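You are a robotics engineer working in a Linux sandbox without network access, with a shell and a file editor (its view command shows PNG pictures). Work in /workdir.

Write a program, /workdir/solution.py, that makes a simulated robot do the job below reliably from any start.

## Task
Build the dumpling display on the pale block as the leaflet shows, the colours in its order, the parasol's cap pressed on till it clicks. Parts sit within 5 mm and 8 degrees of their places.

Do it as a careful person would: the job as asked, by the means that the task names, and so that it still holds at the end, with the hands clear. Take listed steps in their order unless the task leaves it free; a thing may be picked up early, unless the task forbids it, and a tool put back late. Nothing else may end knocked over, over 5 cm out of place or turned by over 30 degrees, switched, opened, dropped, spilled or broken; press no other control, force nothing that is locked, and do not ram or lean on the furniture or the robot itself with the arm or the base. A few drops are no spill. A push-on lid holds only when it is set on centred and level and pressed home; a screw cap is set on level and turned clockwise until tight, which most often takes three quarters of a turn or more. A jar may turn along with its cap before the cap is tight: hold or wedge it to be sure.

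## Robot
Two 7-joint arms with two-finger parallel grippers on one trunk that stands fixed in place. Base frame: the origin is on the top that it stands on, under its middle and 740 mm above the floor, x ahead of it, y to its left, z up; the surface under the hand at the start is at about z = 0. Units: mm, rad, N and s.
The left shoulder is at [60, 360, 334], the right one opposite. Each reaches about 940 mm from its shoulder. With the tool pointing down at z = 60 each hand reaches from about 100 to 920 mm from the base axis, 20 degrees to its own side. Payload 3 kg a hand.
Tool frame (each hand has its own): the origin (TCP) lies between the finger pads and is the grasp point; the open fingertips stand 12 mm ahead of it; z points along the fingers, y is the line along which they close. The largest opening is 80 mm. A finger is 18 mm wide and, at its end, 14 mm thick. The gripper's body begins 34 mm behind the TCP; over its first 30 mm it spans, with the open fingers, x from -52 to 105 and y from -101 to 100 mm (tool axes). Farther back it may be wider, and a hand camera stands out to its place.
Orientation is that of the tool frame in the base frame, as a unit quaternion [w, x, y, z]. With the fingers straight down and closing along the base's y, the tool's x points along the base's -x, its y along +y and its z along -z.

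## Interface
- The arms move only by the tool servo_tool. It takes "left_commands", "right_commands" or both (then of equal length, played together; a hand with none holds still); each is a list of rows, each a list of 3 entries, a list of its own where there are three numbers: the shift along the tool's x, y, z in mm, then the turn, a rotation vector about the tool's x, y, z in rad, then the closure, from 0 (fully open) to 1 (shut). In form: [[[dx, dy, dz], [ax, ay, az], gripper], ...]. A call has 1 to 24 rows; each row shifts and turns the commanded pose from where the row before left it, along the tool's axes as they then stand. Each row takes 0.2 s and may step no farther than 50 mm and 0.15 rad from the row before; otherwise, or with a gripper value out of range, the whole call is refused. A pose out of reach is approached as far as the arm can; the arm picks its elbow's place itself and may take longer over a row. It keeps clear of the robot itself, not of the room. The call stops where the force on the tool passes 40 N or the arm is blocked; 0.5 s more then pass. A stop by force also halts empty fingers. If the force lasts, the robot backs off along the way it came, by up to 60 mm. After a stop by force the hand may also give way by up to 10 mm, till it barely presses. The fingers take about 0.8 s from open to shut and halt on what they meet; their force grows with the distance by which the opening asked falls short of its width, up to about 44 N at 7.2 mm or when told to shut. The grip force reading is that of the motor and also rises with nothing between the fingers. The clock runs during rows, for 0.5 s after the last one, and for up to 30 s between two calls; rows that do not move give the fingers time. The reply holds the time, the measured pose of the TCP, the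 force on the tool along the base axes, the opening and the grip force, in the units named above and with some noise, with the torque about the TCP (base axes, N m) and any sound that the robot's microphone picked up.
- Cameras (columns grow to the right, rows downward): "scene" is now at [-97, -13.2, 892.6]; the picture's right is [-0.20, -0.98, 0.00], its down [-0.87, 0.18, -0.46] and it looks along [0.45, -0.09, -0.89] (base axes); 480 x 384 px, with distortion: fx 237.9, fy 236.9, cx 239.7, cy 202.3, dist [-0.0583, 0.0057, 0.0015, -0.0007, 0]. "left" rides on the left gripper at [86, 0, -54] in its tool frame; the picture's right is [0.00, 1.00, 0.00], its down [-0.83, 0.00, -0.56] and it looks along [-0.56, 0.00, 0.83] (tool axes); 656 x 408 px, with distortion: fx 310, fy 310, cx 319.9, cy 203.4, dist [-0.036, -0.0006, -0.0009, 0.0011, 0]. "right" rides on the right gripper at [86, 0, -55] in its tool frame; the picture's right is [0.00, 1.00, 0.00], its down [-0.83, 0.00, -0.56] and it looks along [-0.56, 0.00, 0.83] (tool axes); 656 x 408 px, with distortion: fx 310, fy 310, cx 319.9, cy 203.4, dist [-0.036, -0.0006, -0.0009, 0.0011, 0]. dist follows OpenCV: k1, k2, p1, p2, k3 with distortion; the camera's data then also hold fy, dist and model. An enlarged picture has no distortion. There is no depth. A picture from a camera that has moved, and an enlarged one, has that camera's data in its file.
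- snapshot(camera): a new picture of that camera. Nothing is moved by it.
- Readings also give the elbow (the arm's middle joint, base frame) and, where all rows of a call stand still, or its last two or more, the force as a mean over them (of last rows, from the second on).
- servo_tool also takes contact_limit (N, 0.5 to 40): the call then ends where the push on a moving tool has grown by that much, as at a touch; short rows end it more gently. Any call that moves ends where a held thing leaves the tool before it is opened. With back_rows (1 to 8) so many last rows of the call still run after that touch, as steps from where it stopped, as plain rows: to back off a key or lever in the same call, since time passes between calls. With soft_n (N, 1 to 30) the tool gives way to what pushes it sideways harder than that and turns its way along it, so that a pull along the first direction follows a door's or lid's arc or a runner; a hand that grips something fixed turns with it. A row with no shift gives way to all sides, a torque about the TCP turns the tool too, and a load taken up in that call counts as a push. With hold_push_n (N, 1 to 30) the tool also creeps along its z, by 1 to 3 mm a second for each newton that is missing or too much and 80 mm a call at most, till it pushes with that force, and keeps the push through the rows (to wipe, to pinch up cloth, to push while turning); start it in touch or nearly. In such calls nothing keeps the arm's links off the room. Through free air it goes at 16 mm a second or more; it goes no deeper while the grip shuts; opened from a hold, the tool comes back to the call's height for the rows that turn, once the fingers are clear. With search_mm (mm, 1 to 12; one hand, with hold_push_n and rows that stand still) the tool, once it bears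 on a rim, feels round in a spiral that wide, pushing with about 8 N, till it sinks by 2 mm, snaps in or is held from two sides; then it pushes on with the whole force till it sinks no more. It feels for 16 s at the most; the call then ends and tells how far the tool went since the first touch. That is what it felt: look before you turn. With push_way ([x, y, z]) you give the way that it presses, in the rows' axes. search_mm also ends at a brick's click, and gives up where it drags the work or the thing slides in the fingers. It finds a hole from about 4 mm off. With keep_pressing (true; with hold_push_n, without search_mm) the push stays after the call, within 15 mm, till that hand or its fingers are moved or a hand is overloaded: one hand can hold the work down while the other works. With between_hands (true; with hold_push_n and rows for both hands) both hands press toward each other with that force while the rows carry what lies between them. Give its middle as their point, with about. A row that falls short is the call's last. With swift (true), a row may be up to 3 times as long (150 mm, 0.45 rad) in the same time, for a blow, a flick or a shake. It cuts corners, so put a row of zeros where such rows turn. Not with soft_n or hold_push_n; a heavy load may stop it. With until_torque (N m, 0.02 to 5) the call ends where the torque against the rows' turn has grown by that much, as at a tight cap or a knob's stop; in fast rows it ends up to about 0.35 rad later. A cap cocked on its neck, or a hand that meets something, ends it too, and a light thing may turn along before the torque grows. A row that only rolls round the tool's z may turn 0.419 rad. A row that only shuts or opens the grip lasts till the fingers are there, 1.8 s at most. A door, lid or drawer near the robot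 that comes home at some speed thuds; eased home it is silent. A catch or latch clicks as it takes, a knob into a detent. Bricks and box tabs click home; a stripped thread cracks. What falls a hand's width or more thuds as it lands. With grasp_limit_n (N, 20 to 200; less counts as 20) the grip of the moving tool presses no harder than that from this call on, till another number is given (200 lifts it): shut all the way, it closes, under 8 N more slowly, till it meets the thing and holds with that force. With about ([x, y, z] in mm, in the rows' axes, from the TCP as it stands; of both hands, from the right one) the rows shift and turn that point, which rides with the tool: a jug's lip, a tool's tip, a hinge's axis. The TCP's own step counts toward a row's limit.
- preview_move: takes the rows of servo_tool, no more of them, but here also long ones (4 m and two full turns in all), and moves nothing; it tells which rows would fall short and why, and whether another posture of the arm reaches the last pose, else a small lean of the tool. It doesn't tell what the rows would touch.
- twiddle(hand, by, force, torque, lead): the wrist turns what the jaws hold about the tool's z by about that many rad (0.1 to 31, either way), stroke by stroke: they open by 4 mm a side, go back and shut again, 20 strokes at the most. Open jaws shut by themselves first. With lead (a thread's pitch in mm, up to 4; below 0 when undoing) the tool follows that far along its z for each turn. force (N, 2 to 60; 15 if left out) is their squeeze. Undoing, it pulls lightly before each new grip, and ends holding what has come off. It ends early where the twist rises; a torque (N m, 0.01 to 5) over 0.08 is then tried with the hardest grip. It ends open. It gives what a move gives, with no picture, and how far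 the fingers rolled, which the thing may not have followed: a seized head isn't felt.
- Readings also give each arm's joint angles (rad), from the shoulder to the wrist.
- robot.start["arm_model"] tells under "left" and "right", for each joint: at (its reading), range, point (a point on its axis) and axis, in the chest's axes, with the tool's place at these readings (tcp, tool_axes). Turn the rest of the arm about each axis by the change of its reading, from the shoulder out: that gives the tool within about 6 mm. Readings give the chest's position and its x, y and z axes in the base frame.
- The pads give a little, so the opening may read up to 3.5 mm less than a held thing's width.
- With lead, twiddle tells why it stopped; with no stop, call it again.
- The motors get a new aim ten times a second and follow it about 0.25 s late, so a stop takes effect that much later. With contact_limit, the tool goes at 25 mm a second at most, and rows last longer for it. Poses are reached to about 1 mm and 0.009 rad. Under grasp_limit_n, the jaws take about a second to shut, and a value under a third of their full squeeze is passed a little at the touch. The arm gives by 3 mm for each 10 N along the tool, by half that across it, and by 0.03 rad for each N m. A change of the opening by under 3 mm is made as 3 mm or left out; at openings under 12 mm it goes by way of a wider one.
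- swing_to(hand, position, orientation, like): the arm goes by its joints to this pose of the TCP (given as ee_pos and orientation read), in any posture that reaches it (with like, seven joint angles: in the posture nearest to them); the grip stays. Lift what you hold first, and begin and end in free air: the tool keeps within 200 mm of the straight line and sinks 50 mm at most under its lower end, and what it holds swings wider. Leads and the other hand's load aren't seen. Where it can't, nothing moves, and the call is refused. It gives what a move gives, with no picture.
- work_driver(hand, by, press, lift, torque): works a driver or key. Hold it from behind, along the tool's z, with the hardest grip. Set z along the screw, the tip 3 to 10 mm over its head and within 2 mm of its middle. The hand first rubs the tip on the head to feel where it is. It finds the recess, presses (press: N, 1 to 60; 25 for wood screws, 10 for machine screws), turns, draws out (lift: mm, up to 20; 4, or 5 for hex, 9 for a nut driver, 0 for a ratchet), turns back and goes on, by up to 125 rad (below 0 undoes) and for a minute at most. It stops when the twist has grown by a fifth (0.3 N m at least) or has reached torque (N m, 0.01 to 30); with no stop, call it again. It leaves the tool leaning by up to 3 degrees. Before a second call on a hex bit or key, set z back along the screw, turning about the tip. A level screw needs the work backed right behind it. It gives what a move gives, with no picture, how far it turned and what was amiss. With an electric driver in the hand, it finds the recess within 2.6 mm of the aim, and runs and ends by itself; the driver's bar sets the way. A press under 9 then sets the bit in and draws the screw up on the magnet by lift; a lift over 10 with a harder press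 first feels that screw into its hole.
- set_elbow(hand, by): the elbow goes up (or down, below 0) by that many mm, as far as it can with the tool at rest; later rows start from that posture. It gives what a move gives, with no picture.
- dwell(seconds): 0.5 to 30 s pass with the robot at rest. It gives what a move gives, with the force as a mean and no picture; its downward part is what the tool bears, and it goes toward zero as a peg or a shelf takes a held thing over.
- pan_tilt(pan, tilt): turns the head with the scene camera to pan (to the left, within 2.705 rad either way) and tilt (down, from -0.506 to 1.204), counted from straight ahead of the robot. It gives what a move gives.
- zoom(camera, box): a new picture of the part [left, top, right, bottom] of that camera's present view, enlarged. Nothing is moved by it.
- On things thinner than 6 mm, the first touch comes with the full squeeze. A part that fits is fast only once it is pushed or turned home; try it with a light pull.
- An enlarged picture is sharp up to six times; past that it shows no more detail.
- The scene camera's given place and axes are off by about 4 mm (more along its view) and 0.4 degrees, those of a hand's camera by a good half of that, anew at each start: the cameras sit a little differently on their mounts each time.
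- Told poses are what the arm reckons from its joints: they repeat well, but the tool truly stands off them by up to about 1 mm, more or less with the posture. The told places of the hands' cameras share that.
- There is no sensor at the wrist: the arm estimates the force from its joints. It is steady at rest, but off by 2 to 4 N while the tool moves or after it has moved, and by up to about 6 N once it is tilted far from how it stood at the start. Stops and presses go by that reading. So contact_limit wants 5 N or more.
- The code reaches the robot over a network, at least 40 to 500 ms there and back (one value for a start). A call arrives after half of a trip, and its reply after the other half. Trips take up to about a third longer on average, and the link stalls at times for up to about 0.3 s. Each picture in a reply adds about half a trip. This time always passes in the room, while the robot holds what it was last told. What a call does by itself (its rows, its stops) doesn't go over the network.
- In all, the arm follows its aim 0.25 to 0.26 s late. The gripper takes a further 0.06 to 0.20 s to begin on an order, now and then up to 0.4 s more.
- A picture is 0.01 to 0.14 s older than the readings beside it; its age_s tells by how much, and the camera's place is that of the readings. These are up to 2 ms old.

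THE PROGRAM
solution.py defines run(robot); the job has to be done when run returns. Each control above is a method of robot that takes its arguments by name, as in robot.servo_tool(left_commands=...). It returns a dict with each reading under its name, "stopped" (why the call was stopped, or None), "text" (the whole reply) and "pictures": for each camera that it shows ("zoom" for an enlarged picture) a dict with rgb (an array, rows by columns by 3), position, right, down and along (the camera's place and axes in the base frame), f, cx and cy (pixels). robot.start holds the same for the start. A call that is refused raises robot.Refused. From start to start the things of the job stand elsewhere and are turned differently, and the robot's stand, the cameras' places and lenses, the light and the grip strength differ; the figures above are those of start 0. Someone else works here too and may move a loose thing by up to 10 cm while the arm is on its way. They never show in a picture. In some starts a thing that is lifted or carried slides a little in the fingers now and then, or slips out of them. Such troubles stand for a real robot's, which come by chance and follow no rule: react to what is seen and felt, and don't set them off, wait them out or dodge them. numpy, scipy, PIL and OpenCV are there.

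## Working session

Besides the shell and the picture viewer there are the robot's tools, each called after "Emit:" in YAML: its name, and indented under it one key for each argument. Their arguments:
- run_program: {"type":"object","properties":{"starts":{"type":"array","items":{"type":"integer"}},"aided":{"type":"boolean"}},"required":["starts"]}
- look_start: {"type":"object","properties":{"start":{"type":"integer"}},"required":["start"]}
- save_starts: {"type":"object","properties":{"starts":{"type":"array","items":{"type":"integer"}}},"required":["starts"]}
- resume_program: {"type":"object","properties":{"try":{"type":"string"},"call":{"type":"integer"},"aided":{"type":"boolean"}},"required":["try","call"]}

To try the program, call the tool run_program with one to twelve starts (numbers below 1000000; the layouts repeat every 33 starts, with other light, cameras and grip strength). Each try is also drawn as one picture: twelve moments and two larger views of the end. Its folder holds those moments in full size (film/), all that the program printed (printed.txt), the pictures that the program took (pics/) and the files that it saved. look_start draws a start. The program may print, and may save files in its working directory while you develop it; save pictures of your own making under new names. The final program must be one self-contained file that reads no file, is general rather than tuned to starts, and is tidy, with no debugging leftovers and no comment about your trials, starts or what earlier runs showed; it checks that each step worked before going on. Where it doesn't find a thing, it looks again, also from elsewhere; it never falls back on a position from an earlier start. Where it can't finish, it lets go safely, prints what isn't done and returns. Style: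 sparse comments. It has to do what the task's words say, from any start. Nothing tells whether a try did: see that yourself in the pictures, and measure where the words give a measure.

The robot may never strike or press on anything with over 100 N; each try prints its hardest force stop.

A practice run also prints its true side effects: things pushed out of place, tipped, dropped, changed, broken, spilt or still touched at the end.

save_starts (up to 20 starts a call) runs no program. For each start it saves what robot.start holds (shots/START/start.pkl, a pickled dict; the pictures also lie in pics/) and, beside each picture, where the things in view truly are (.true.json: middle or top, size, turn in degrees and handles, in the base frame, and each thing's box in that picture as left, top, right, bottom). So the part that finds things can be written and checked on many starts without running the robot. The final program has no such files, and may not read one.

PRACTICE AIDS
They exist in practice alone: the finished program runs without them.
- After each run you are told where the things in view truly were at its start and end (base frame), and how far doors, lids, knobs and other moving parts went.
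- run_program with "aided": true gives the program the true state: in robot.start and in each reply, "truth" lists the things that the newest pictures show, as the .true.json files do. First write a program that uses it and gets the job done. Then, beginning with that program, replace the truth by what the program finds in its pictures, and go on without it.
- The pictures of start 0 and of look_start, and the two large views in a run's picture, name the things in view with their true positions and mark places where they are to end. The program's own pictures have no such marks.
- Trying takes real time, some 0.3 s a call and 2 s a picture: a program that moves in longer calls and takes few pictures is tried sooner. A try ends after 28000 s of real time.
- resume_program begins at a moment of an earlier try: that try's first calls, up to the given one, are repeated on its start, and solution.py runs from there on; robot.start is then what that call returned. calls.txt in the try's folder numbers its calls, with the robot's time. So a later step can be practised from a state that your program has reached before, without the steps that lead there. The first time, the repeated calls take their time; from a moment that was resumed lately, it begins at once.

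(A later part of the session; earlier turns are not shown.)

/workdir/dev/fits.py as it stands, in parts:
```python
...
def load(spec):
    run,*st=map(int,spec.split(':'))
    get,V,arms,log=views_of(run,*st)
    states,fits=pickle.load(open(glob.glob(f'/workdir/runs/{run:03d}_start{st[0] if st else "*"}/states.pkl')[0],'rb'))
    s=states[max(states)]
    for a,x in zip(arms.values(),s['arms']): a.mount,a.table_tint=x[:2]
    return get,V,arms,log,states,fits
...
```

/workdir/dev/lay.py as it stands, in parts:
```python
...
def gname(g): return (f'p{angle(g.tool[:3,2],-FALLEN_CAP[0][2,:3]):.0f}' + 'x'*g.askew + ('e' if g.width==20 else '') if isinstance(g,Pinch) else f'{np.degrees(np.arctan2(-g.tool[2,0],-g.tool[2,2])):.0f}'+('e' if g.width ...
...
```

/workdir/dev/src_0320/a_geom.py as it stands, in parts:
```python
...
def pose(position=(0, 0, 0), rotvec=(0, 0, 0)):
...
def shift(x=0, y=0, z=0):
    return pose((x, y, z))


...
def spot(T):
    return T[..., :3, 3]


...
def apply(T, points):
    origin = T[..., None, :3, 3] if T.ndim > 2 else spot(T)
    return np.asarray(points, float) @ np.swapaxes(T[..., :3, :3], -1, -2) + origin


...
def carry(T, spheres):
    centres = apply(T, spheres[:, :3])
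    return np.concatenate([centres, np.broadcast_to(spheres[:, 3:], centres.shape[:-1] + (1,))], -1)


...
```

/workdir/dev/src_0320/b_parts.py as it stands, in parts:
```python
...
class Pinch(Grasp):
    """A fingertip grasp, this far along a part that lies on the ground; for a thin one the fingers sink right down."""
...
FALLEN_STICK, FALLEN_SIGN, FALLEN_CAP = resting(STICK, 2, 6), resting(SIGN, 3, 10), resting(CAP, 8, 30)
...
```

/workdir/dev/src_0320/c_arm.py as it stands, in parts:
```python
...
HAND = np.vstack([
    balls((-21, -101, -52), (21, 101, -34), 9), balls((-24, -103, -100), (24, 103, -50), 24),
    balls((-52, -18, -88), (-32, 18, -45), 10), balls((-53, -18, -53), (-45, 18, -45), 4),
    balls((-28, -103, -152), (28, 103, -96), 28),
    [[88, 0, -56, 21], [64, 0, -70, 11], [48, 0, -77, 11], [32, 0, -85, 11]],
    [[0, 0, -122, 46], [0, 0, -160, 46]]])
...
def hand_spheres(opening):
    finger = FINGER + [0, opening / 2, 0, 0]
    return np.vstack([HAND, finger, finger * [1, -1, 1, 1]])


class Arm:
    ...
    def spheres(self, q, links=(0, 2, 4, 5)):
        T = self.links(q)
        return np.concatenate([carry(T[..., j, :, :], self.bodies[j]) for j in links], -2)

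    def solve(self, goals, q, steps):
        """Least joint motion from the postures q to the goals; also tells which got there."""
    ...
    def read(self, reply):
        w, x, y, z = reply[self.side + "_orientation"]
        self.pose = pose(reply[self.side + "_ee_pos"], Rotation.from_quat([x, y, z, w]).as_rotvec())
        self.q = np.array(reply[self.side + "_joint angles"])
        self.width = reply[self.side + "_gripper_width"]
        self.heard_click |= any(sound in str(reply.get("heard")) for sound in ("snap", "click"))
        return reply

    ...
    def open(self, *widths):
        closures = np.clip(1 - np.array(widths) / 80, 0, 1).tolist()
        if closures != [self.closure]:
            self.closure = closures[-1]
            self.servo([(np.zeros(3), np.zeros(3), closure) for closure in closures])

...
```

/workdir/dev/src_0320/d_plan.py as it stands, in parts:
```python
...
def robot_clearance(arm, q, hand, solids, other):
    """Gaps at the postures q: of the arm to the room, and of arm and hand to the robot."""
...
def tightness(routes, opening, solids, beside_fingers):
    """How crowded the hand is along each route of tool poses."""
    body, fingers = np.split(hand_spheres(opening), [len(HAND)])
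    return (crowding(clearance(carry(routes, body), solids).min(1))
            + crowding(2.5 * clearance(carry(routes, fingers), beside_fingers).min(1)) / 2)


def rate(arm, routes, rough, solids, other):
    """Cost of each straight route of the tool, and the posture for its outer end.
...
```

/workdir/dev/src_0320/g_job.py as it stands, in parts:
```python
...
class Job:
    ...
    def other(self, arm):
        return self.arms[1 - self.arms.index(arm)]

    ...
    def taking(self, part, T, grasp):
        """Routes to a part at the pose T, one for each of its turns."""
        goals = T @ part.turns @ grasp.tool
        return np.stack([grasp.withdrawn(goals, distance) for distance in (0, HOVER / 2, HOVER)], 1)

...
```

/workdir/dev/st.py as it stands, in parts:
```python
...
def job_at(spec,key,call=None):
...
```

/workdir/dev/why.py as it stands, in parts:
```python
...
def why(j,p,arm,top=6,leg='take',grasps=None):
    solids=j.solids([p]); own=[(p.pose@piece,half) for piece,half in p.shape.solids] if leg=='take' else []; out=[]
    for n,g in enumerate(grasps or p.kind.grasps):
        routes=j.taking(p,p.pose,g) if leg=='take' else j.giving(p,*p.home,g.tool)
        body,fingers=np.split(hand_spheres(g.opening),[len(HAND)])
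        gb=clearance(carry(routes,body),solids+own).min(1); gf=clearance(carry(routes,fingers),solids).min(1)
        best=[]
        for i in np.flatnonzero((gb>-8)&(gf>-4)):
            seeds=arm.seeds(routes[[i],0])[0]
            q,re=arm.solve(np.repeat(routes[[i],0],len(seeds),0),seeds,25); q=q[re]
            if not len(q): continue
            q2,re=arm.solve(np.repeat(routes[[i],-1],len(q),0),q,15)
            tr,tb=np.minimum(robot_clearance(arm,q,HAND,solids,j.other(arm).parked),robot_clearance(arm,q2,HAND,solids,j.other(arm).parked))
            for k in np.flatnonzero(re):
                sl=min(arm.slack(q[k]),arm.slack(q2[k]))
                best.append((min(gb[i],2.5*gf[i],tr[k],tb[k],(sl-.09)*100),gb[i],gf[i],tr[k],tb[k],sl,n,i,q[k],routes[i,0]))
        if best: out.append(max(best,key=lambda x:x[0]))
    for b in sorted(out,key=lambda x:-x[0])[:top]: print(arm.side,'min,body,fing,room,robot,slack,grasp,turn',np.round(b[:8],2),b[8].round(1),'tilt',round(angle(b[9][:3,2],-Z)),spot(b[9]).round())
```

```bash
cd /workdir; cat > /tmp/t.py <<'E'
import sys; sys.path.insert(0,'/workdir')
from dev.st import *
for spec,calls in (('037_start49',range(359,373)),('037_start26',range(370,386))):
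    s0,log=pickle.load(open(f'runs/{spec}/log.pkl','rb'))[:2]
    for c in calls:
        n,k,r,_=log[c-1]
        if n in('swing_to','servo_tool'):
            T=pose(r['right_ee_pos'],Rotation.from_quat(np.roll(r['right_orientation'],-1)).as_rotvec())
            print(c,n[:5],r['right_ee_pos'],T[:3,2].round(2),T[:3,1].round(2),np.round(r['right_joint angles'],2),r['stopped'],[l[:200] for l in r['text'].split('\n') if ':' not in l[:25]][:2])
E
python3 - < /tmp/t.py; cat dev/probe6.py | head -60
```

```text
359 servo [380.4, -246.2, 254.2] [-0.68 -0.18 -0.71] [-0.26  0.97  0.01] [ 0.32 -0.01  0.    2.29  0.04  1.64  0.04] None ["right joints allow a turn about the tool's z of: [1.92, -3.665]"]
360 swing [369.3, -260.3, 299.2] [-0.65 -0.18 -0.74] [-0.28  0.96  0.01] [ 0.3  -0.15 -0.01  2.31  0.02  1.71  0.01] None []
361 swing [164.7, -466.0, 50.1] [-0.76  0.28 -0.59] [ 0.35  0.94 -0.  ] [-0.54  0.24 -0.05  2.85 -0.22  0.99 -0.03] None []
363 servo [126.7, -452.8, 20.2] [-0.76  0.28 -0.59] [ 0.35  0.94 -0.  ] [-0.55  0.34 -0.09  2.92 -0.29  0.82  0.01] None ["right joints allow a turn about the tool's z of: [0.0, -0.175]"]
364 servo [166.3, -466.4, 49.6] [-0.76  0.28 -0.59] [0.35 0.94 0.  ] [-0.53  0.24 -0.05  2.84 -0.21  1.   -0.04] None ["right joints allow a turn about the tool's z of: [2.269, -3.665]"]
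365 swing [165.0, -466.2, 49.5] [-0.76  0.28 -0.59] [0.35 0.94 0.  ] [-0.54  0.24 -0.05  2.84 -0.21  1.   -0.04] None []
367 servo [128.2, -453.3, 21.2] [-0.76  0.28 -0.59] [ 0.35  0.94 -0.  ] [-0.54  0.34 -0.09  2.92 -0.28  0.82  0.  ] None ["right joints allow a turn about the tool's z of: [0.0, -0.175]"]
368 servo [165.5, -464.9, 51.0] [-0.76  0.28 -0.59] [ 0.35  0.94 -0.  ] [-0.52  0.23 -0.06  2.85 -0.21  1.   -0.02] None ["right joints allow a turn about the tool's z of: [2.094, -3.665]"]
369 swing [162.3, -465.4, 51.6] [-0.72  0.26 -0.64] [ 0.34  0.94 -0.  ] [-1.38  0.24  0.68  2.89 -0.46  0.99  0.15] None []
371 servo [134.9, -454.8, 27.0] [-0.72  0.27 -0.64] [0.35 0.94 0.01] [-1.36  0.34  0.56  2.93 -0.62  0.9   0.24] None ["right hand out of reach, approached as far as the arm can: row 7 (row 7: the arm would meet the robot's body; short by 6.0 mm and 0.0 rad)", "right joints allow a turn about the tool's z of: [0.0, -0.175]"]
372 servo [162.6, -464.7, 52.4] [-0.72  0.26 -0.65] [ 0.34  0.94 -0.  ] [-1.37  0.23  0.67  2.9  -0.45  0.98  0.14] None ["right joints allow a turn about the tool's z of: [1.92, -4.189]"]
370 servo [377.6, -98.3, 256.4] [-0.35 -0.36 -0.87] [-0.71  0.7  -0.  ] [ 0.68  0.    0.02  2.22 -0.04  1.43 -0.06] None ["right joints allow a turn about the tool's z of: [2.094, -3.491]"]
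371 swing [227.8, -259.1, 159.7] [-0.42 -0.69 -0.59] [-0.85  0.52 -0.  ] [ 0.02 -0.13  0.75  2.77 -0.15  1.39 -0.19] None []
372 swing [206.7, -309.9, 50.0] [-0.42 -0.69 -0.58] [-0.85  0.52 -0.  ] [ 0.09  0.27  0.48  2.84 -0.53  1.05  0.1 ] None []
374 servo [187.0, -338.8, 26.3] [-0.43 -0.68 -0.59] [-0.85  0.53  0.  ] [ 0.08  0.35  0.38  2.9  -0.67  0.95  0.18] None ["right hand out of reach, approached as far as the arm can: row 7 (row 7: the arm would meet the robot's body; short by 3.0 mm and 0.0 rad)", "right joints allow a turn about the tool's z of: [0.0, 0.0]"]
375 servo [204.1, -310.6, 50.1] [-0.43 -0.69 -0.59] [-0.85  0.53 -0.  ] [ 0.09  0.27  0.47  2.85 -0.52  1.04  0.1 ] None ["right joints allow a turn about the tool's z of: [2.094, -4.189]"]
376 swing [204.2, -310.6, 49.9] [-0.43 -0.69 -0.59] [-0.85  0.53 -0.  ] [ 0.09  0.27  0.47  2.85 -0.52  1.04  0.1 ] None []
378 servo [187.8, -338.3, 27.0] [-0.43 -0.69 -0.59] [-0.85  0.53 -0.  ] [ 0.09  0.35  0.38  2.89 -0.67  0.96  0.19] None ["right hand out of reach, approached as far as the arm can: row 7 (row 7: the arm would meet the robot's body; short by 4.0 mm and 0.0 rad)", "right joints allow a turn about the tool's z of: [0.0, 0.0]"]
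379 servo [204.0, -310.7, 50.6] [-0.43 -0.68 -0.59] [-0.85  0.53  0.  ] [ 0.09  0.26  0.47  2.86 -0.52  1.03  0.09] None ["right joints allow a turn about the tool's z of: [2.094, -4.189]"]
380 servo [204.0, -310.8, 50.5] [-0.42 -0.68 -0.59] [-0.85  0.53  0.  ] [ 0.09  0.26  0.47  2.86 -0.52  1.04  0.09] None ["right joints allow a turn about the tool's z of: [2.094, -4.189]"]
381 swing [204.6, -312.2, 75.7] [-0.42 -0.68 -0.61] [-0.85  0.53 -0.01] [ 0.08  0.12  0.52  2.9  -0.42  1.07  0.  ] None []
382 swing [220.1, -380.0, 50.5] [-0.68  0.43 -0.59] [0.53 0.85 0.  ] [ 0.48  0.35 -0.68  2.79  0.5   1.1  -0.19] None []
384 servo [183.4, -355.8, 17.5] [-0.69  0.42 -0.59] [ 0.52  0.85 -0.01] [ 0.46  0.44 -0.53  2.86  0.68  0.98 -0.29] None ["right joints allow a turn about the tool's z of: [0.349, 0.0]"]
385 servo [183.5, -355.8, 17.5] [-0.69  0.42 -0.59] [ 0.52  0.85 -0.01] [ 0.46  0.44 -0.53  2.86  0.68  0.98 -0.29] None ["right joints allow a turn about the tool's z of: [0.349, 0.0]"]

import pickle, os
def run(robot):
    r=Rec(robot); j=Job(r); j.get_bearings(); rng=np.random.default_rng(int(abs(r.start['left_ee_pos'][0])*10))
    def drop(p):
        _,arm,g=j.choose(p,p.pose,*p.home); j.park(j.other(arm)); a=spot(p.pose); j.take(arm,p,g)
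        b=spot(p.place); s=rng.uniform(.2,1); d=(b-a)*[1,1,0]
        routes=j.giving(p,*p.home,inv(arm.in_hand)); top=routes[0,-1,2,3]; h=arm.pose[2,3]+(top-arm.pose[2,3])*s
        for extra in (rng.choice([0,0,60]),40,80,120):
            try:
                j.go(arm,(pose(d*s+rng.normal(size=3)*[25,0,0]+Z*(h-arm.pose[2,3]+extra))@arm.pose)[None,None],g.opening); break
            except Trouble: pass
        step=arm.pose[:3,:3].T@(unit(d)*rng.uniform(5,30)+Z*4); arm.closure=1-(g.width+6)/80
        arm.servo([(step,np.zeros(3),arm.closure)]*3); arm.held=None
    for p in j.parts[:4]+j.parts[16:18]:
        try: drop(p)
        except Exception as e: print(p.name,repr(e))
        p.base=p.seat=None
    n=len(r.log); j.overview(LOOKOUTS[0])
    for a in j.arms:
        for x,y in itertools.product((0,212,424),(0,132,264)): r.zoom(camera=a.side,box=[x,y,x+232,y+144])
    T=j.fixtures+j.parts
    pickle.dump((dict(things=[(None if t.base is None else T.index(t.base), t.seat, 0) for t in T],
            arms=[(a.mount, a.table_tint, a.parked, a.closure) for a in j.arms], walls=j.walls, room=j.room),n),open('state.pkl','wb'))
    r.save()
```

```bash
cd /workdir; cat > /tmp/t.py <<'E'
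import sys; sys.path.insert(0,'/workdir')
from dev.st import *
from dev.lay import gname
j=job_at('37:49',358); p=j.cap; arm=j.arms[1]
solids=j.solids([p]); own=[(p.pose@piece,half) for piece,half in p.shape.solids]
for g in p.kind.grasps:
    routes=j.taking(p,p.pose,g)
    rough=tightness(routes,g.opening,solids+own,solids)
    for a in j.arms:
        c,q=rate(a,routes,rough,solids+own,j.other(a).parked)
        if np.isfinite(c.min()):
            i=c.argmin(); q0,_=a.solve(routes[[i],0],q[[i]],10)
            print(a.side,gname(g),g.width,round(g.bias,1),rough[i].round(1),c[i].round(1),routes[i,0,:3,2].round(2),q0[0].round(2),np.round(robot_clearance(a,q0,HAND,solids,j.other(a).parked),1).ravel())
print(j.walls, p.pose)
for r in ('033','034','035'):
    s0,log=pickle.load(open(f'runs/{r}_start49/log.pkl','rb'))[:2]
    b=sorted([(norm(np.array(x['right_ee_pos'])-[123.3,-451.1,17.6]),x['right_ee_pos'],np.round(x['right_joint angles'],2).tolist(),x['right_orientation']) for n,k,x,_ in log if isinstance(x,dict) and 'right_ee_pos' in x])[:2]
    print(r,b)
E
python3 - < /tmp/t.py
```

```text
right p50 16 6.5 4.7 23.9 [-0.72  0.27 -0.64] [-1.42  0.4   0.55  2.93 -0.74  0.89  0.32] [29.7  1.5]
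right p54 16 6.7 7.6 19.4 [-0.76  0.28 -0.59] [-0.58  0.35 -0.07  2.92 -0.31  0.81  0.02] [30.  6.]
(np.float64(745.2688795381071), np.int64(692)) [[   0.35   -0.      0.94  108.74]
 [   0.94    0.     -0.35 -445.14]
 [   0.      1.      0.      8.  ]
 [   0.      0.      0.      1.  ]]Traceback (most recent call last):
  File "<stdin>", line 16, in <module>
FileNotFoundError: [Errno 2] No such file or directory: 'runs/033_start49/log.pkl'
```

```bash
cd /workdir; ls runs/035_start49 dev/probe*; head -c 2500 runs/035_start49/printed.txt; cat dev/probe5.py | head -50
```

```text
dev/probe1.py
dev/probe2.py
dev/probe3.py
dev/probe4.py
dev/probe5.py
dev/probe6.py

runs/035_start49:
calls.txt
film
film.png
printed.txt
solution.py
-60 -54 [-0.8 -0.1 -0.   2.8 -0.   1.3  0. ] (17, 80, '7.0', "robot's body", 'no clea') (30, 80, '7.0', "robot's body", 'no clea') (45, 72, '4.0', "robot's body", 'no clea') (60, 72, '4.0', "robot's body", 'no clea') (75, 72, '5.0', 'he shoulder)', 'no clea') (100, 76, '4.0', 'he shoulder)', 'no clea')
-60 25 no ik
-25 -54 [-0.6 -0.   0.2  2.8  0.   1.3 -0. ] (17, 112, '3.0', "robot's body", 'no clea') (30, 112, '3.0', "robot's body", 'no clea') (45, 108, '7.0', "robot's body", 'no clea') (60, 108, '7.0', "robot's body", 'no clea') (75, 108, '7.0', "robot's body", 'no clea') (100, 108, '5.0', "robot's body", 'no clea')
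-25 25 no ik
10 -54 [ 0.1 -0.   0.1  2.8  0.   1.3 -0. ] (17, 112, '7.0', "robot's body", 'no clea') (30, 112, '7.0', "robot's body", 'no clea') (45, 112, '6.0', "robot's body", 'no clea') (60, 112, '5.0', "robot's body", 'no clea') (75, 112, '5.0', "robot's body", 'no clea') (100, 112, '4.0', "robot's body", 'no clea')
10 25 no ik
import pickle,re
np.set_printoptions(precision=1,suppress=True)
def run(robot):
    s0=pickle.load(open('/workdir/runs/032_start49/log.pkl','rb'))[0]
    class R_:
        start=dict(s0,**{k:v for k,v in robot.start.items() if k!='pictures'}); Refused=robot.Refused
        def __getattr__(s,n): return getattr(robot,n)
    r=R_(); a=Arm(r,'right'); a.closure=.65; B=np.array([60,-360,0.])
    for az in (-60,-25,10):
      u=np.array([np.cos(np.radians(az)),np.sin(np.radians(az)),0])
      for lean,yaw in ((-54,az),(25,az+180)):
        T=tool_pose(B+u*175+Z*130,yaw,lean)
        if T[:2,2]@u[:2]>0: T=tool_pose(B+u*175+Z*130,yaw+180,lean)
        seeds=a.seeds(T[None])[0]; q,ok=a.solve(np.repeat(T[None],len(seeds),0),seeds,30); q=q[ok&(a.slack(q)>.05)]
        if not len(q): print(az,lean,'no ik'); continue
        q=q[np.argmin(np.abs(q[:,2])+.3*np.abs(q[:,4]))]
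        a.slide(shift(z=260-a.pose[2,3])@a.pose)
        try: a.swing_call(q,T)
        except robot.Refused as e: print(az,lean,e); continue
        out=[]
        for z in (17,30,45,60,75,100):
            R=a.pose[:3,:3].T
            rows=[[(R@(Z*(z-130))).tolist(),[0,0,0],.65]]+[[(R@(-u*4.5)).tolist(),[0,0,0],.65]]*23
            t=robot.preview_move(right_commands=rows)['text']; m=re.search(r'\(row (\d+): ([^;]*); short by ([\d.]+)[^;]*; (.{12})',t)
            out.append((z,round(175-4.5*(int(m[1])-1)),m[3],m[2][-12:],m[4][:7]) if m else (z,t[-30:]))
        print(az,lean,a.q,*out)
```

```bash
cd /workdir; cat > /tmp/t.py <<'E'
import sys; sys.path.insert(0,'/workdir')
from dev.st import *
exec(open('dev/why.py').read())
j=job_at('37:49',358); p=j.cap; arm=j.arms[1]
for yaw in (250,260,270,280,290,300,310):
  for lean in (-40,-54):
    g=Pinch(FALLEN_CAP[0],10,yaw-180,lean,16); g2=Pinch(FALLEN_CAP[0],10,yaw,lean,16)
    print(yaw,lean,end=' '); why(j,p,arm,1,grasps=[g,g2]); 
E
python3 - < /tmp/t.py | sed 's/min,body,fing,room,robot,slack,grasp,turn//; s/  */ /g'; head -c 1500 runs/034_start49/printed.txt
```

```text
250 -40 right [-8.2 6.01 -3.28 6.74 10.82 0.06 1. 1. ] [-1.1 0.3 0.1 3. -0.1 0.7 -0.3] tilt 47 [ 121. -454. 16.]
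250 -54 right [ 2.79 2.79 3.29 16.17 5.88 0.14 1. 0. ] [-1. 0.4 0.1 2.9 -0.2 0.8 0.1] tilt 54 [ 122. -452. 18.]
260 -40 right [-8.44 6.73 -3.38 30. 14.6 0.03 1. 1. ] [-1. 0.3 0.1 3. -0.2 0.7 -0.3] tilt 45 [ 121. -453. 16.]
260 -54 right [ 2.79 2.79 3.29 30. 5.95 0.13 1. 0. ] [-0.9 0.4 0.1 2.9 -0.3 0.8 0.1] tilt 54 [ 123. -451. 18.]
270 -40 right [-8.26 8.23 -3.31 25.02 -2.1 0.03 1. 1. ] [-1.7 0.3 0.6 3. -0.7 0.7 -0. ] tilt 42 [ 122. -452. 17.]
270 -54 right [ 2.79 2.79 3.29 30. 6.05 0.12 1. 0. ] [-0.8 0.4 0.1 2.9 -0.4 0.8 0.1] tilt 54 [ 123. -451. 18.]
280 -40 right [-13.92 9.7 -3.07 30. -13.92 0. 1. 1. ] [-1.6 0.3 0.6 3. -0.8 0.7 -0.1] tilt 40 [ 122. -452. 17.]
280 -54 right [ 2.79 2.79 3.29 16.78 6.16 0.15 1. 0. ] [-1.5 0.5 0.7 2.9 -0.9 1.1 0.4] tilt 54 [ 124. -450. 18.]
290 -40 290 -54 right [-7.28 2.79 3.29 20.95 -7.28 0.14 1. 0. ] [-1.5 0.5 0.7 2.9 -1. 1.1 0.4] tilt 54 [ 124. -449. 18.]
300 -40 300 -54 right [-32. -7.64 -1.13 30. -32. 0.04 1. 1. ] [-1. 0.3 0.4 3. -0.8 0.8 -0.1] tilt 48 [ 123. -450. 18.]
310 -40 310 -54 -56 True [ 235.4 -519.3   18. ] reach 14.2 [1.6, -2.2, 1.8] [0.23, -0.12, 0.06] model 7.1
-62 True [ 235.6 -520.3   24.9] reach 13.6 [1.9, -1.6, 2.1] [0.42, -0.13, 0.0] model 6.0
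-52 True [ 234.9 -519.8   14.9] reach 14.5 [0.4, -1.4, 2.3] [0.27, -0.16, -0.08] model 8.9
-48 True [ 235.  -520.3   14.8] reach 14.7 [0.3, -1.2, 0.8] [0.34, -0.04, -0.15] model 13.2
-44 True [ 235.9 -520.2   15.2] reach 14.9 [2.2, -1.2, 0.9] [0.44, -0.17, -0.14] model 19.0
-30 True [ 234.5 -519.7   15.3] reach 14.9 [2.5, -0.8, 1.0] [0.19, 0.03, 0.05] model 36.5
0 True [ 234.8 -520.    12.6] reach 12.0 [2.3, -1.4, 1.4] [0.16, 0.05, -0.01] model 46.2
15 True [ 235.6 -519.4   14.2] reach 13.9 [0.7, -1.1, 2.4] [-0.15, 0.17, 0.13] model 24.6
22 True [ 234.7 -519.9   14.9] reach 14.5 [-0.2, -1.9, 1.3] [0.12, -0.04, 0.08] model 13.3
28 True [ 234.8 -520.1   14.9] reach 14.8 [-0.6, -2.2, 2.0] [-0.01, 0.04, 0.23] model 2.1
```

```bash
cd /workdir; cat > /tmp/t.py <<'E'
import sys; sys.path.insert(0,'/workdir')
from dev.st import *
for spec,key,calls in (('37:49',358,(363,367,371,375,379)),('37:26',369,(374,378,384)),('37:25',343,(364,))):
  for c in calls:
    j=job_at(spec,key,c); arm=j.arms[1]; q=arm.q[None]
    hand=hand_spheres(28)
    groups=dict(fore=arm.spheres(q,(4,))[0],wrist=arm.spheres(q,(5,))[0],body=carry(arm.pose,hand[:len(HAND)]),fing=carry(arm.pose,hand[len(HAND):]))
    own=dict(col=arm.spheres(q,(0,))[0],foot=arm.foot); out=[]
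    for a,A in groups.items():
        for b,B in own.items():
            d=cdist(A[:,:3],B[:,:3])-A[:,3:]-B[:,3]; i,k=np.unravel_index(d.argmin(),d.shape)
            if d.min()<45: out.append(f'{a}-{b} {d.min():.0f} @{(A[i,:3]-[60,-360,0]).round()} r{A[i,3]:.0f} k{k}')
    print(spec,c,(spot(arm.pose)-[60,-360,0]).round(),out)
print(arm.foot)
E
python3 - < /tmp/t.py | sed 's/  */ /g'; grep -l "robot's body" runs/*/log.pkl | wc -l
```

```text
37:49 363 [ 67. -93. 20.] ['body-col 38 @[ 61. -90. 124.] r21 k2', 'body-foot 19 @[ 61. -90. 124.] r21 k1', 'fing-foot 35 @[ 62. -69. 20.] r3 k2']
37:49 367 [ 68. -93. 21.] ['body-col 39 @[ 62. -91. 125.] r21 k2', 'body-foot 20 @[ 62. -91. 125.] r21 k1', 'fing-foot 36 @[ 64. -69. 21.] r3 k2']
37:49 371 [ 75. -95. 27.] ['fore-col 39 @[172. -98. 314.] r56 k5', 'body-col 37 @[ 62. -91. 130.] r21 k2', 'body-foot 20 @[ 62. -91. 130.] r21 k1', 'fing-foot 37 @[ 71. -71. 26.] r3 k2']
37:49 375 [ 68. -93. 22.] ['body-col 39 @[ 62. -91. 127.] r21 k2', 'body-foot 20 @[ 62. -91. 127.] r21 k1', 'fing-foot 35 @[ 64. -69. 22.] r3 k2']
37:49 379 [ 75. -95. 28.] ['fore-col 38 @[172. -96. 315.] r56 k5', 'body-col 36 @[ 62. -90. 131.] r21 k2', 'body-foot 19 @[ 62. -90. 131.] r21 k1', 'fing-foot 37 @[ 71. -71. 26.] r3 k2']
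37:26 374 [127. 21. 26.] ['body-foot 21 @[124. 15. 130.] r21 k1', 'fing-foot 33 @[103. 22. 26.] r3 k2']
37:26 378 [128. 22. 27.] ['body-foot 22 @[124. 16. 131.] r21 k1', 'fing-foot 33 @[104. 23. 27.] r3 k2']
37:26 384 [123. 4. 18.] ['body-foot 14 @[118. 8. 122.] r21 k1', 'fing-foot 35 @[102. -7. 17.] r3 k2']
37:25 364 [177. -37. 50.] []
[[ 87.9 -359.9 174. 56. ]
 [ 87.9 -359.9 120. 56. ]
 [ 87.9 -359.9 74. 56. ]]
3
```

```bash
cd /workdir; cat > /tmp/t.py <<'E'
import sys; sys.path.insert(0,'/workdir')
from dev.st import *
import os
rows=[]
for f in sorted(glob.glob('runs/*/log.pkl')):
    try: s0,log=pickle.load(open(f,'rb'))[:2]
    except Exception as e: continue
    for c,(n,k,r,_) in enumerate(log):
        if n in('swing_to','servo_tool') and isinstance(r,dict):
            for side in ('left','right'):
                if side+'_commands' in k or k.get('hand')==side:
                    T=pose(r[side+'_ee_pos'],Rotation.from_quat(np.roll(r[side+'_orientation'],-1)).as_rotvec())
                    rows.append((f.split('/')[1],c+1,side,T,np.array(r[side+'_joint angles']),"robot's body" in r['text']))
pickle.dump(rows,open('/tmp/rows.pkl','wb')); print(len(rows))
E
time python3 - < /tmp/t.py; cat > /tmp/t2.py <<'E'
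import sys; sys.path.insert(0,'/workdir')
from dev.st import *
rows=pickle.load(open('/tmp/rows.pkl','rb')); out=[]
G=np.array([[0,y,-60] for y in np.linspace(-60,60,7)])
for name,c,side,T,q,stuck in rows:
    F=np.array([[85,360*(1 if side=='left' else -1),z] for z in (60,74,100,120,174)])
    out.append((cdist(apply(T,G),F).min(),name,c,side,stuck,spot(T).round(),q[3]))
for o in sorted(out,key=lambda o:o[0])[:28]: print(round(o[0]),*o[1:])
print([ (round(o[0]),o[1],o[2]) for o in out if o[4]])
E
python3 - < /tmp/t2.py
```

```text
Traceback (most recent call last):
  File "<stdin>", line 8, in <module>
ValueError: not enough values to unpack (expected 4, got 3)

real	0m1.146s
user	0m0.907s
sys	0m0.195s
Traceback (most recent call last):
  File "<stdin>", line 3, in <module>
FileNotFoundError: [Errno 2] No such file or directory: '/tmp/rows.pkl'
```

```bash
cd /workdir; sed -i 's/for c,(n,k,r,_) in enumerate(log)/for c,(n,k,r,*_) in enumerate(log)/' /tmp/t.py; time python3 - < /tmp/t.py; python3 - < /tmp/t2.py
```

```text
Traceback (most recent call last):
  File "<stdin>", line 8, in <module>
ValueError: not enough values to unpack (expected at least 3, got 1)

real	0m0.836s
user	0m0.879s
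sys	0m0.099s
Traceback (most recent call last):
  File "<stdin>", line 3, in <module>
FileNotFoundError: [Errno 2] No such file or directory: '/tmp/rows.pkl'
```

```bash
cd /workdir; sed -i "s#glob.glob('runs/\*/log.pkl')#glob.glob('runs/0[123]*/log.pkl')#" /tmp/t.py; time python3 - < /tmp/t.py; python3 - < /tmp/t2.py
```

```text
8821
117 037_start51 403 right False [ 190. -365.   18.] 2.889
118 037_start51 404 right False [ 190. -365.   18.] 2.887
120 037_start49 363 right False [ 127. -453.   20.] 2.92
121 037_start49 383 right False [ 128. -453.   21.] 2.89
122 037_start49 375 right True [ 128. -453.   22.] 2.889
122 037_start26 374 right True [ 187. -339.   26.] 2.896
122 037_start49 367 right False [ 128. -453.   21.] 2.92
122 037_start49 391 right False [ 128. -453.   21.] 2.883
123 037_start26 378 right True [ 188. -338.   27.] 2.892
126 037_start49 379 right True [ 135. -455.   28.] 2.93
127 037_start49 371 right True [ 135. -455.   27.] 2.927
127 037_start49 387 right True [ 136. -456.   29.] 2.927
130 037_start26 384 right False [ 183. -356.   18.] 2.857
130 037_start26 385 right False [ 184. -356.   18.] 2.857
132 016_start4 280 left False [275. 392.  24.] 2.794
132 016_start4 281 left False [275. 392.  24.] 2.794
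132 016_start4 282 left False [274. 391.  80.] 2.822
132 016_start4 278 left False [274. 392.  80.] 2.819
137 016_start4 321 left False [273. 391.  76.] 2.78
137 016_start4 322 left False [273. 392.  77.] 2.779
137 016_start4 318 left False [274. 391.  27.] 2.782
137 016_start4 316 left False [274. 391.  48.] 2.779
138 016_start4 310 left False [273. 392.  76.] 2.779
138 016_start4 319 left False [275. 392.  22.] 2.777
138 016_start4 320 left False [275. 392.  22.] 2.777
138 016_start4 312 left False [275. 392.  22.] 2.794
138 016_start4 313 left False [275. 391.  22.] 2.791
138 016_start4 287 left False [274. 392.  24.] 2.779
[(619, '023_start44', 158), (620, '023_start44', 193), (622, '023_start44', 224), (622, '023_start44', 225), (660, '023_start44', 261), (622, '023_start44', 292), (622, '023_start44', 293), (621, '023_start44', 322), (122, '037_start26', 374), (123, '037_start26', 378), (127, '037_start49', 371), (122, '037_start49', 375), (126, '037_start49', 379), (127, '037_start49', 387)]
real	0m6.403s
user	0m2.582s
sys	0m2.209s
```

```bash
cd /workdir; cat > /tmp/t2.py <<'E'
import sys; sys.path.insert(0,'/workdir')
from dev.st import *
rows=pickle.load(open('/tmp/rows.pkl','rb'))
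rows=[r for r in rows if norm(spot(r[3])[:2]-[60,360*(1 if r[2]=='left' else -1)])<260 and r[3][2,3]<250]
stuck=np.array([r[5] or (r[0]=='037_start49' and r[3][2,3]<30 and r[3][0,3]<140) for r in rows])
Ts=np.array([shift(-60,-360*(1 if r[2]=='left' else -1))@r[3] for r in rows]); print(len(rows),stuck.sum())
res=[]
for gx,gz,h,cx,cz in itertools.product((0,),(-40,-50,-60,-70,-90),(40,50,60,80,100),(0,10,20,30,40,50,60),(0,20,40,60,80,100,140)):
    G=np.array([[gx,y,gz] for y in np.linspace(-h,h,9)])
    d=norm(apply(Ts,G)-[cx,0,cz],axis=2).min(1)
    res.append((np.ptp(d[stuck])+max(0,d[stuck].mean()-d[~stuck].min()),d[stuck].min(),d[stuck].max(),d[~stuck].min(),gx,gz,h,cx,cz))
for r in sorted(res)[:10]: print(np.round(r,1))
print([ (r[3][:3,:3].round(2),r[3][:3,3]) for r in rows if r[0]=='037_start51' and r[1]==403])
E
python3 - < /tmp/t2.py
```

```text
447 10
[  3.9 109.1 110.8 107.6   0.  -40.   50.   40.  100. ]
[  4.1 132.2 136.1 133.8   0.  -40.   40.   10.  100. ]
[  4.1 107.  109.5 106.5   0.  -40.   60.   40.  100. ]
[  4.2 139.9 144.1 142.4   0.  -40.   40.    0.  100. ]
[  4.5 124.7 128.2 125.5   0.  -40.   40.   20.  100. ]
[  4.8 114.1 116.7 113.2   0.  -40.   60.   30.  100. ]
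[  4.9 115.5 118.3 114.9   0.  -40.   50.   30.  100. ]
[  4.9 102.4 104.8 100.8   0.  -40.   50.   50.  100. ]
[  4.9 117.7 120.8 117.5   0.  -40.   40.   30.  100. ]
[  5.1 113.3 115.2 111.1   0.  -50.   50.   40.  100. ]
[(array([[-0.45, -0.71, -0.54],
       [-0.46,  0.7 , -0.54],
       [ 0.77, -0.  , -0.64]]), array([ 189.8, -365.4,   18.1]))]
```

```bash
cd /workdir; cat >> /tmp/t2.py <<'E'
G=np.array([[0,y,-40] for y in np.linspace(-50,50,5)])
for F in ([[28,0,z] for z in (174,120,74)],[[28,0,z] for z in (174,135,95)]):
    d=np.array([cdist(apply(T,G),F).min() for T in Ts]); print(np.sort(d[stuck]).round(),np.sort(d[~stuck])[:12].round())
E
python3 - < /tmp/t2.py | tail -2; cat dev/ed.py
```

```text
[108. 108. 108. 108. 109. 109. 109. 112. 112. 113.] [106. 107. 116. 116. 125. 125. 126. 126. 137. 137. 138. 138.]
[115. 115. 115. 116. 116. 116. 116. 117. 118. 118.] [114. 115. 124. 124. 124. 124. 132. 132. 136. 138. 139. 139.]
A,B,C,D,E_,F,G=[f'/workdir/dev/src/{n}.py' for n in 'a_geom b_parts c_arm d_plan e_vision f_find g_job'.split()]
def sub(f,a,b,new):
    s=open(f).read(); i=s.index(a); j=s.index(b,i) if b else len(s); open(f,'w').write(s[:i]+new+s[j:])
def rep(f,a,new):
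    s=open(f).read(); assert a in s,(f,a); open(f,'w').write(s.replace(a,new))
```

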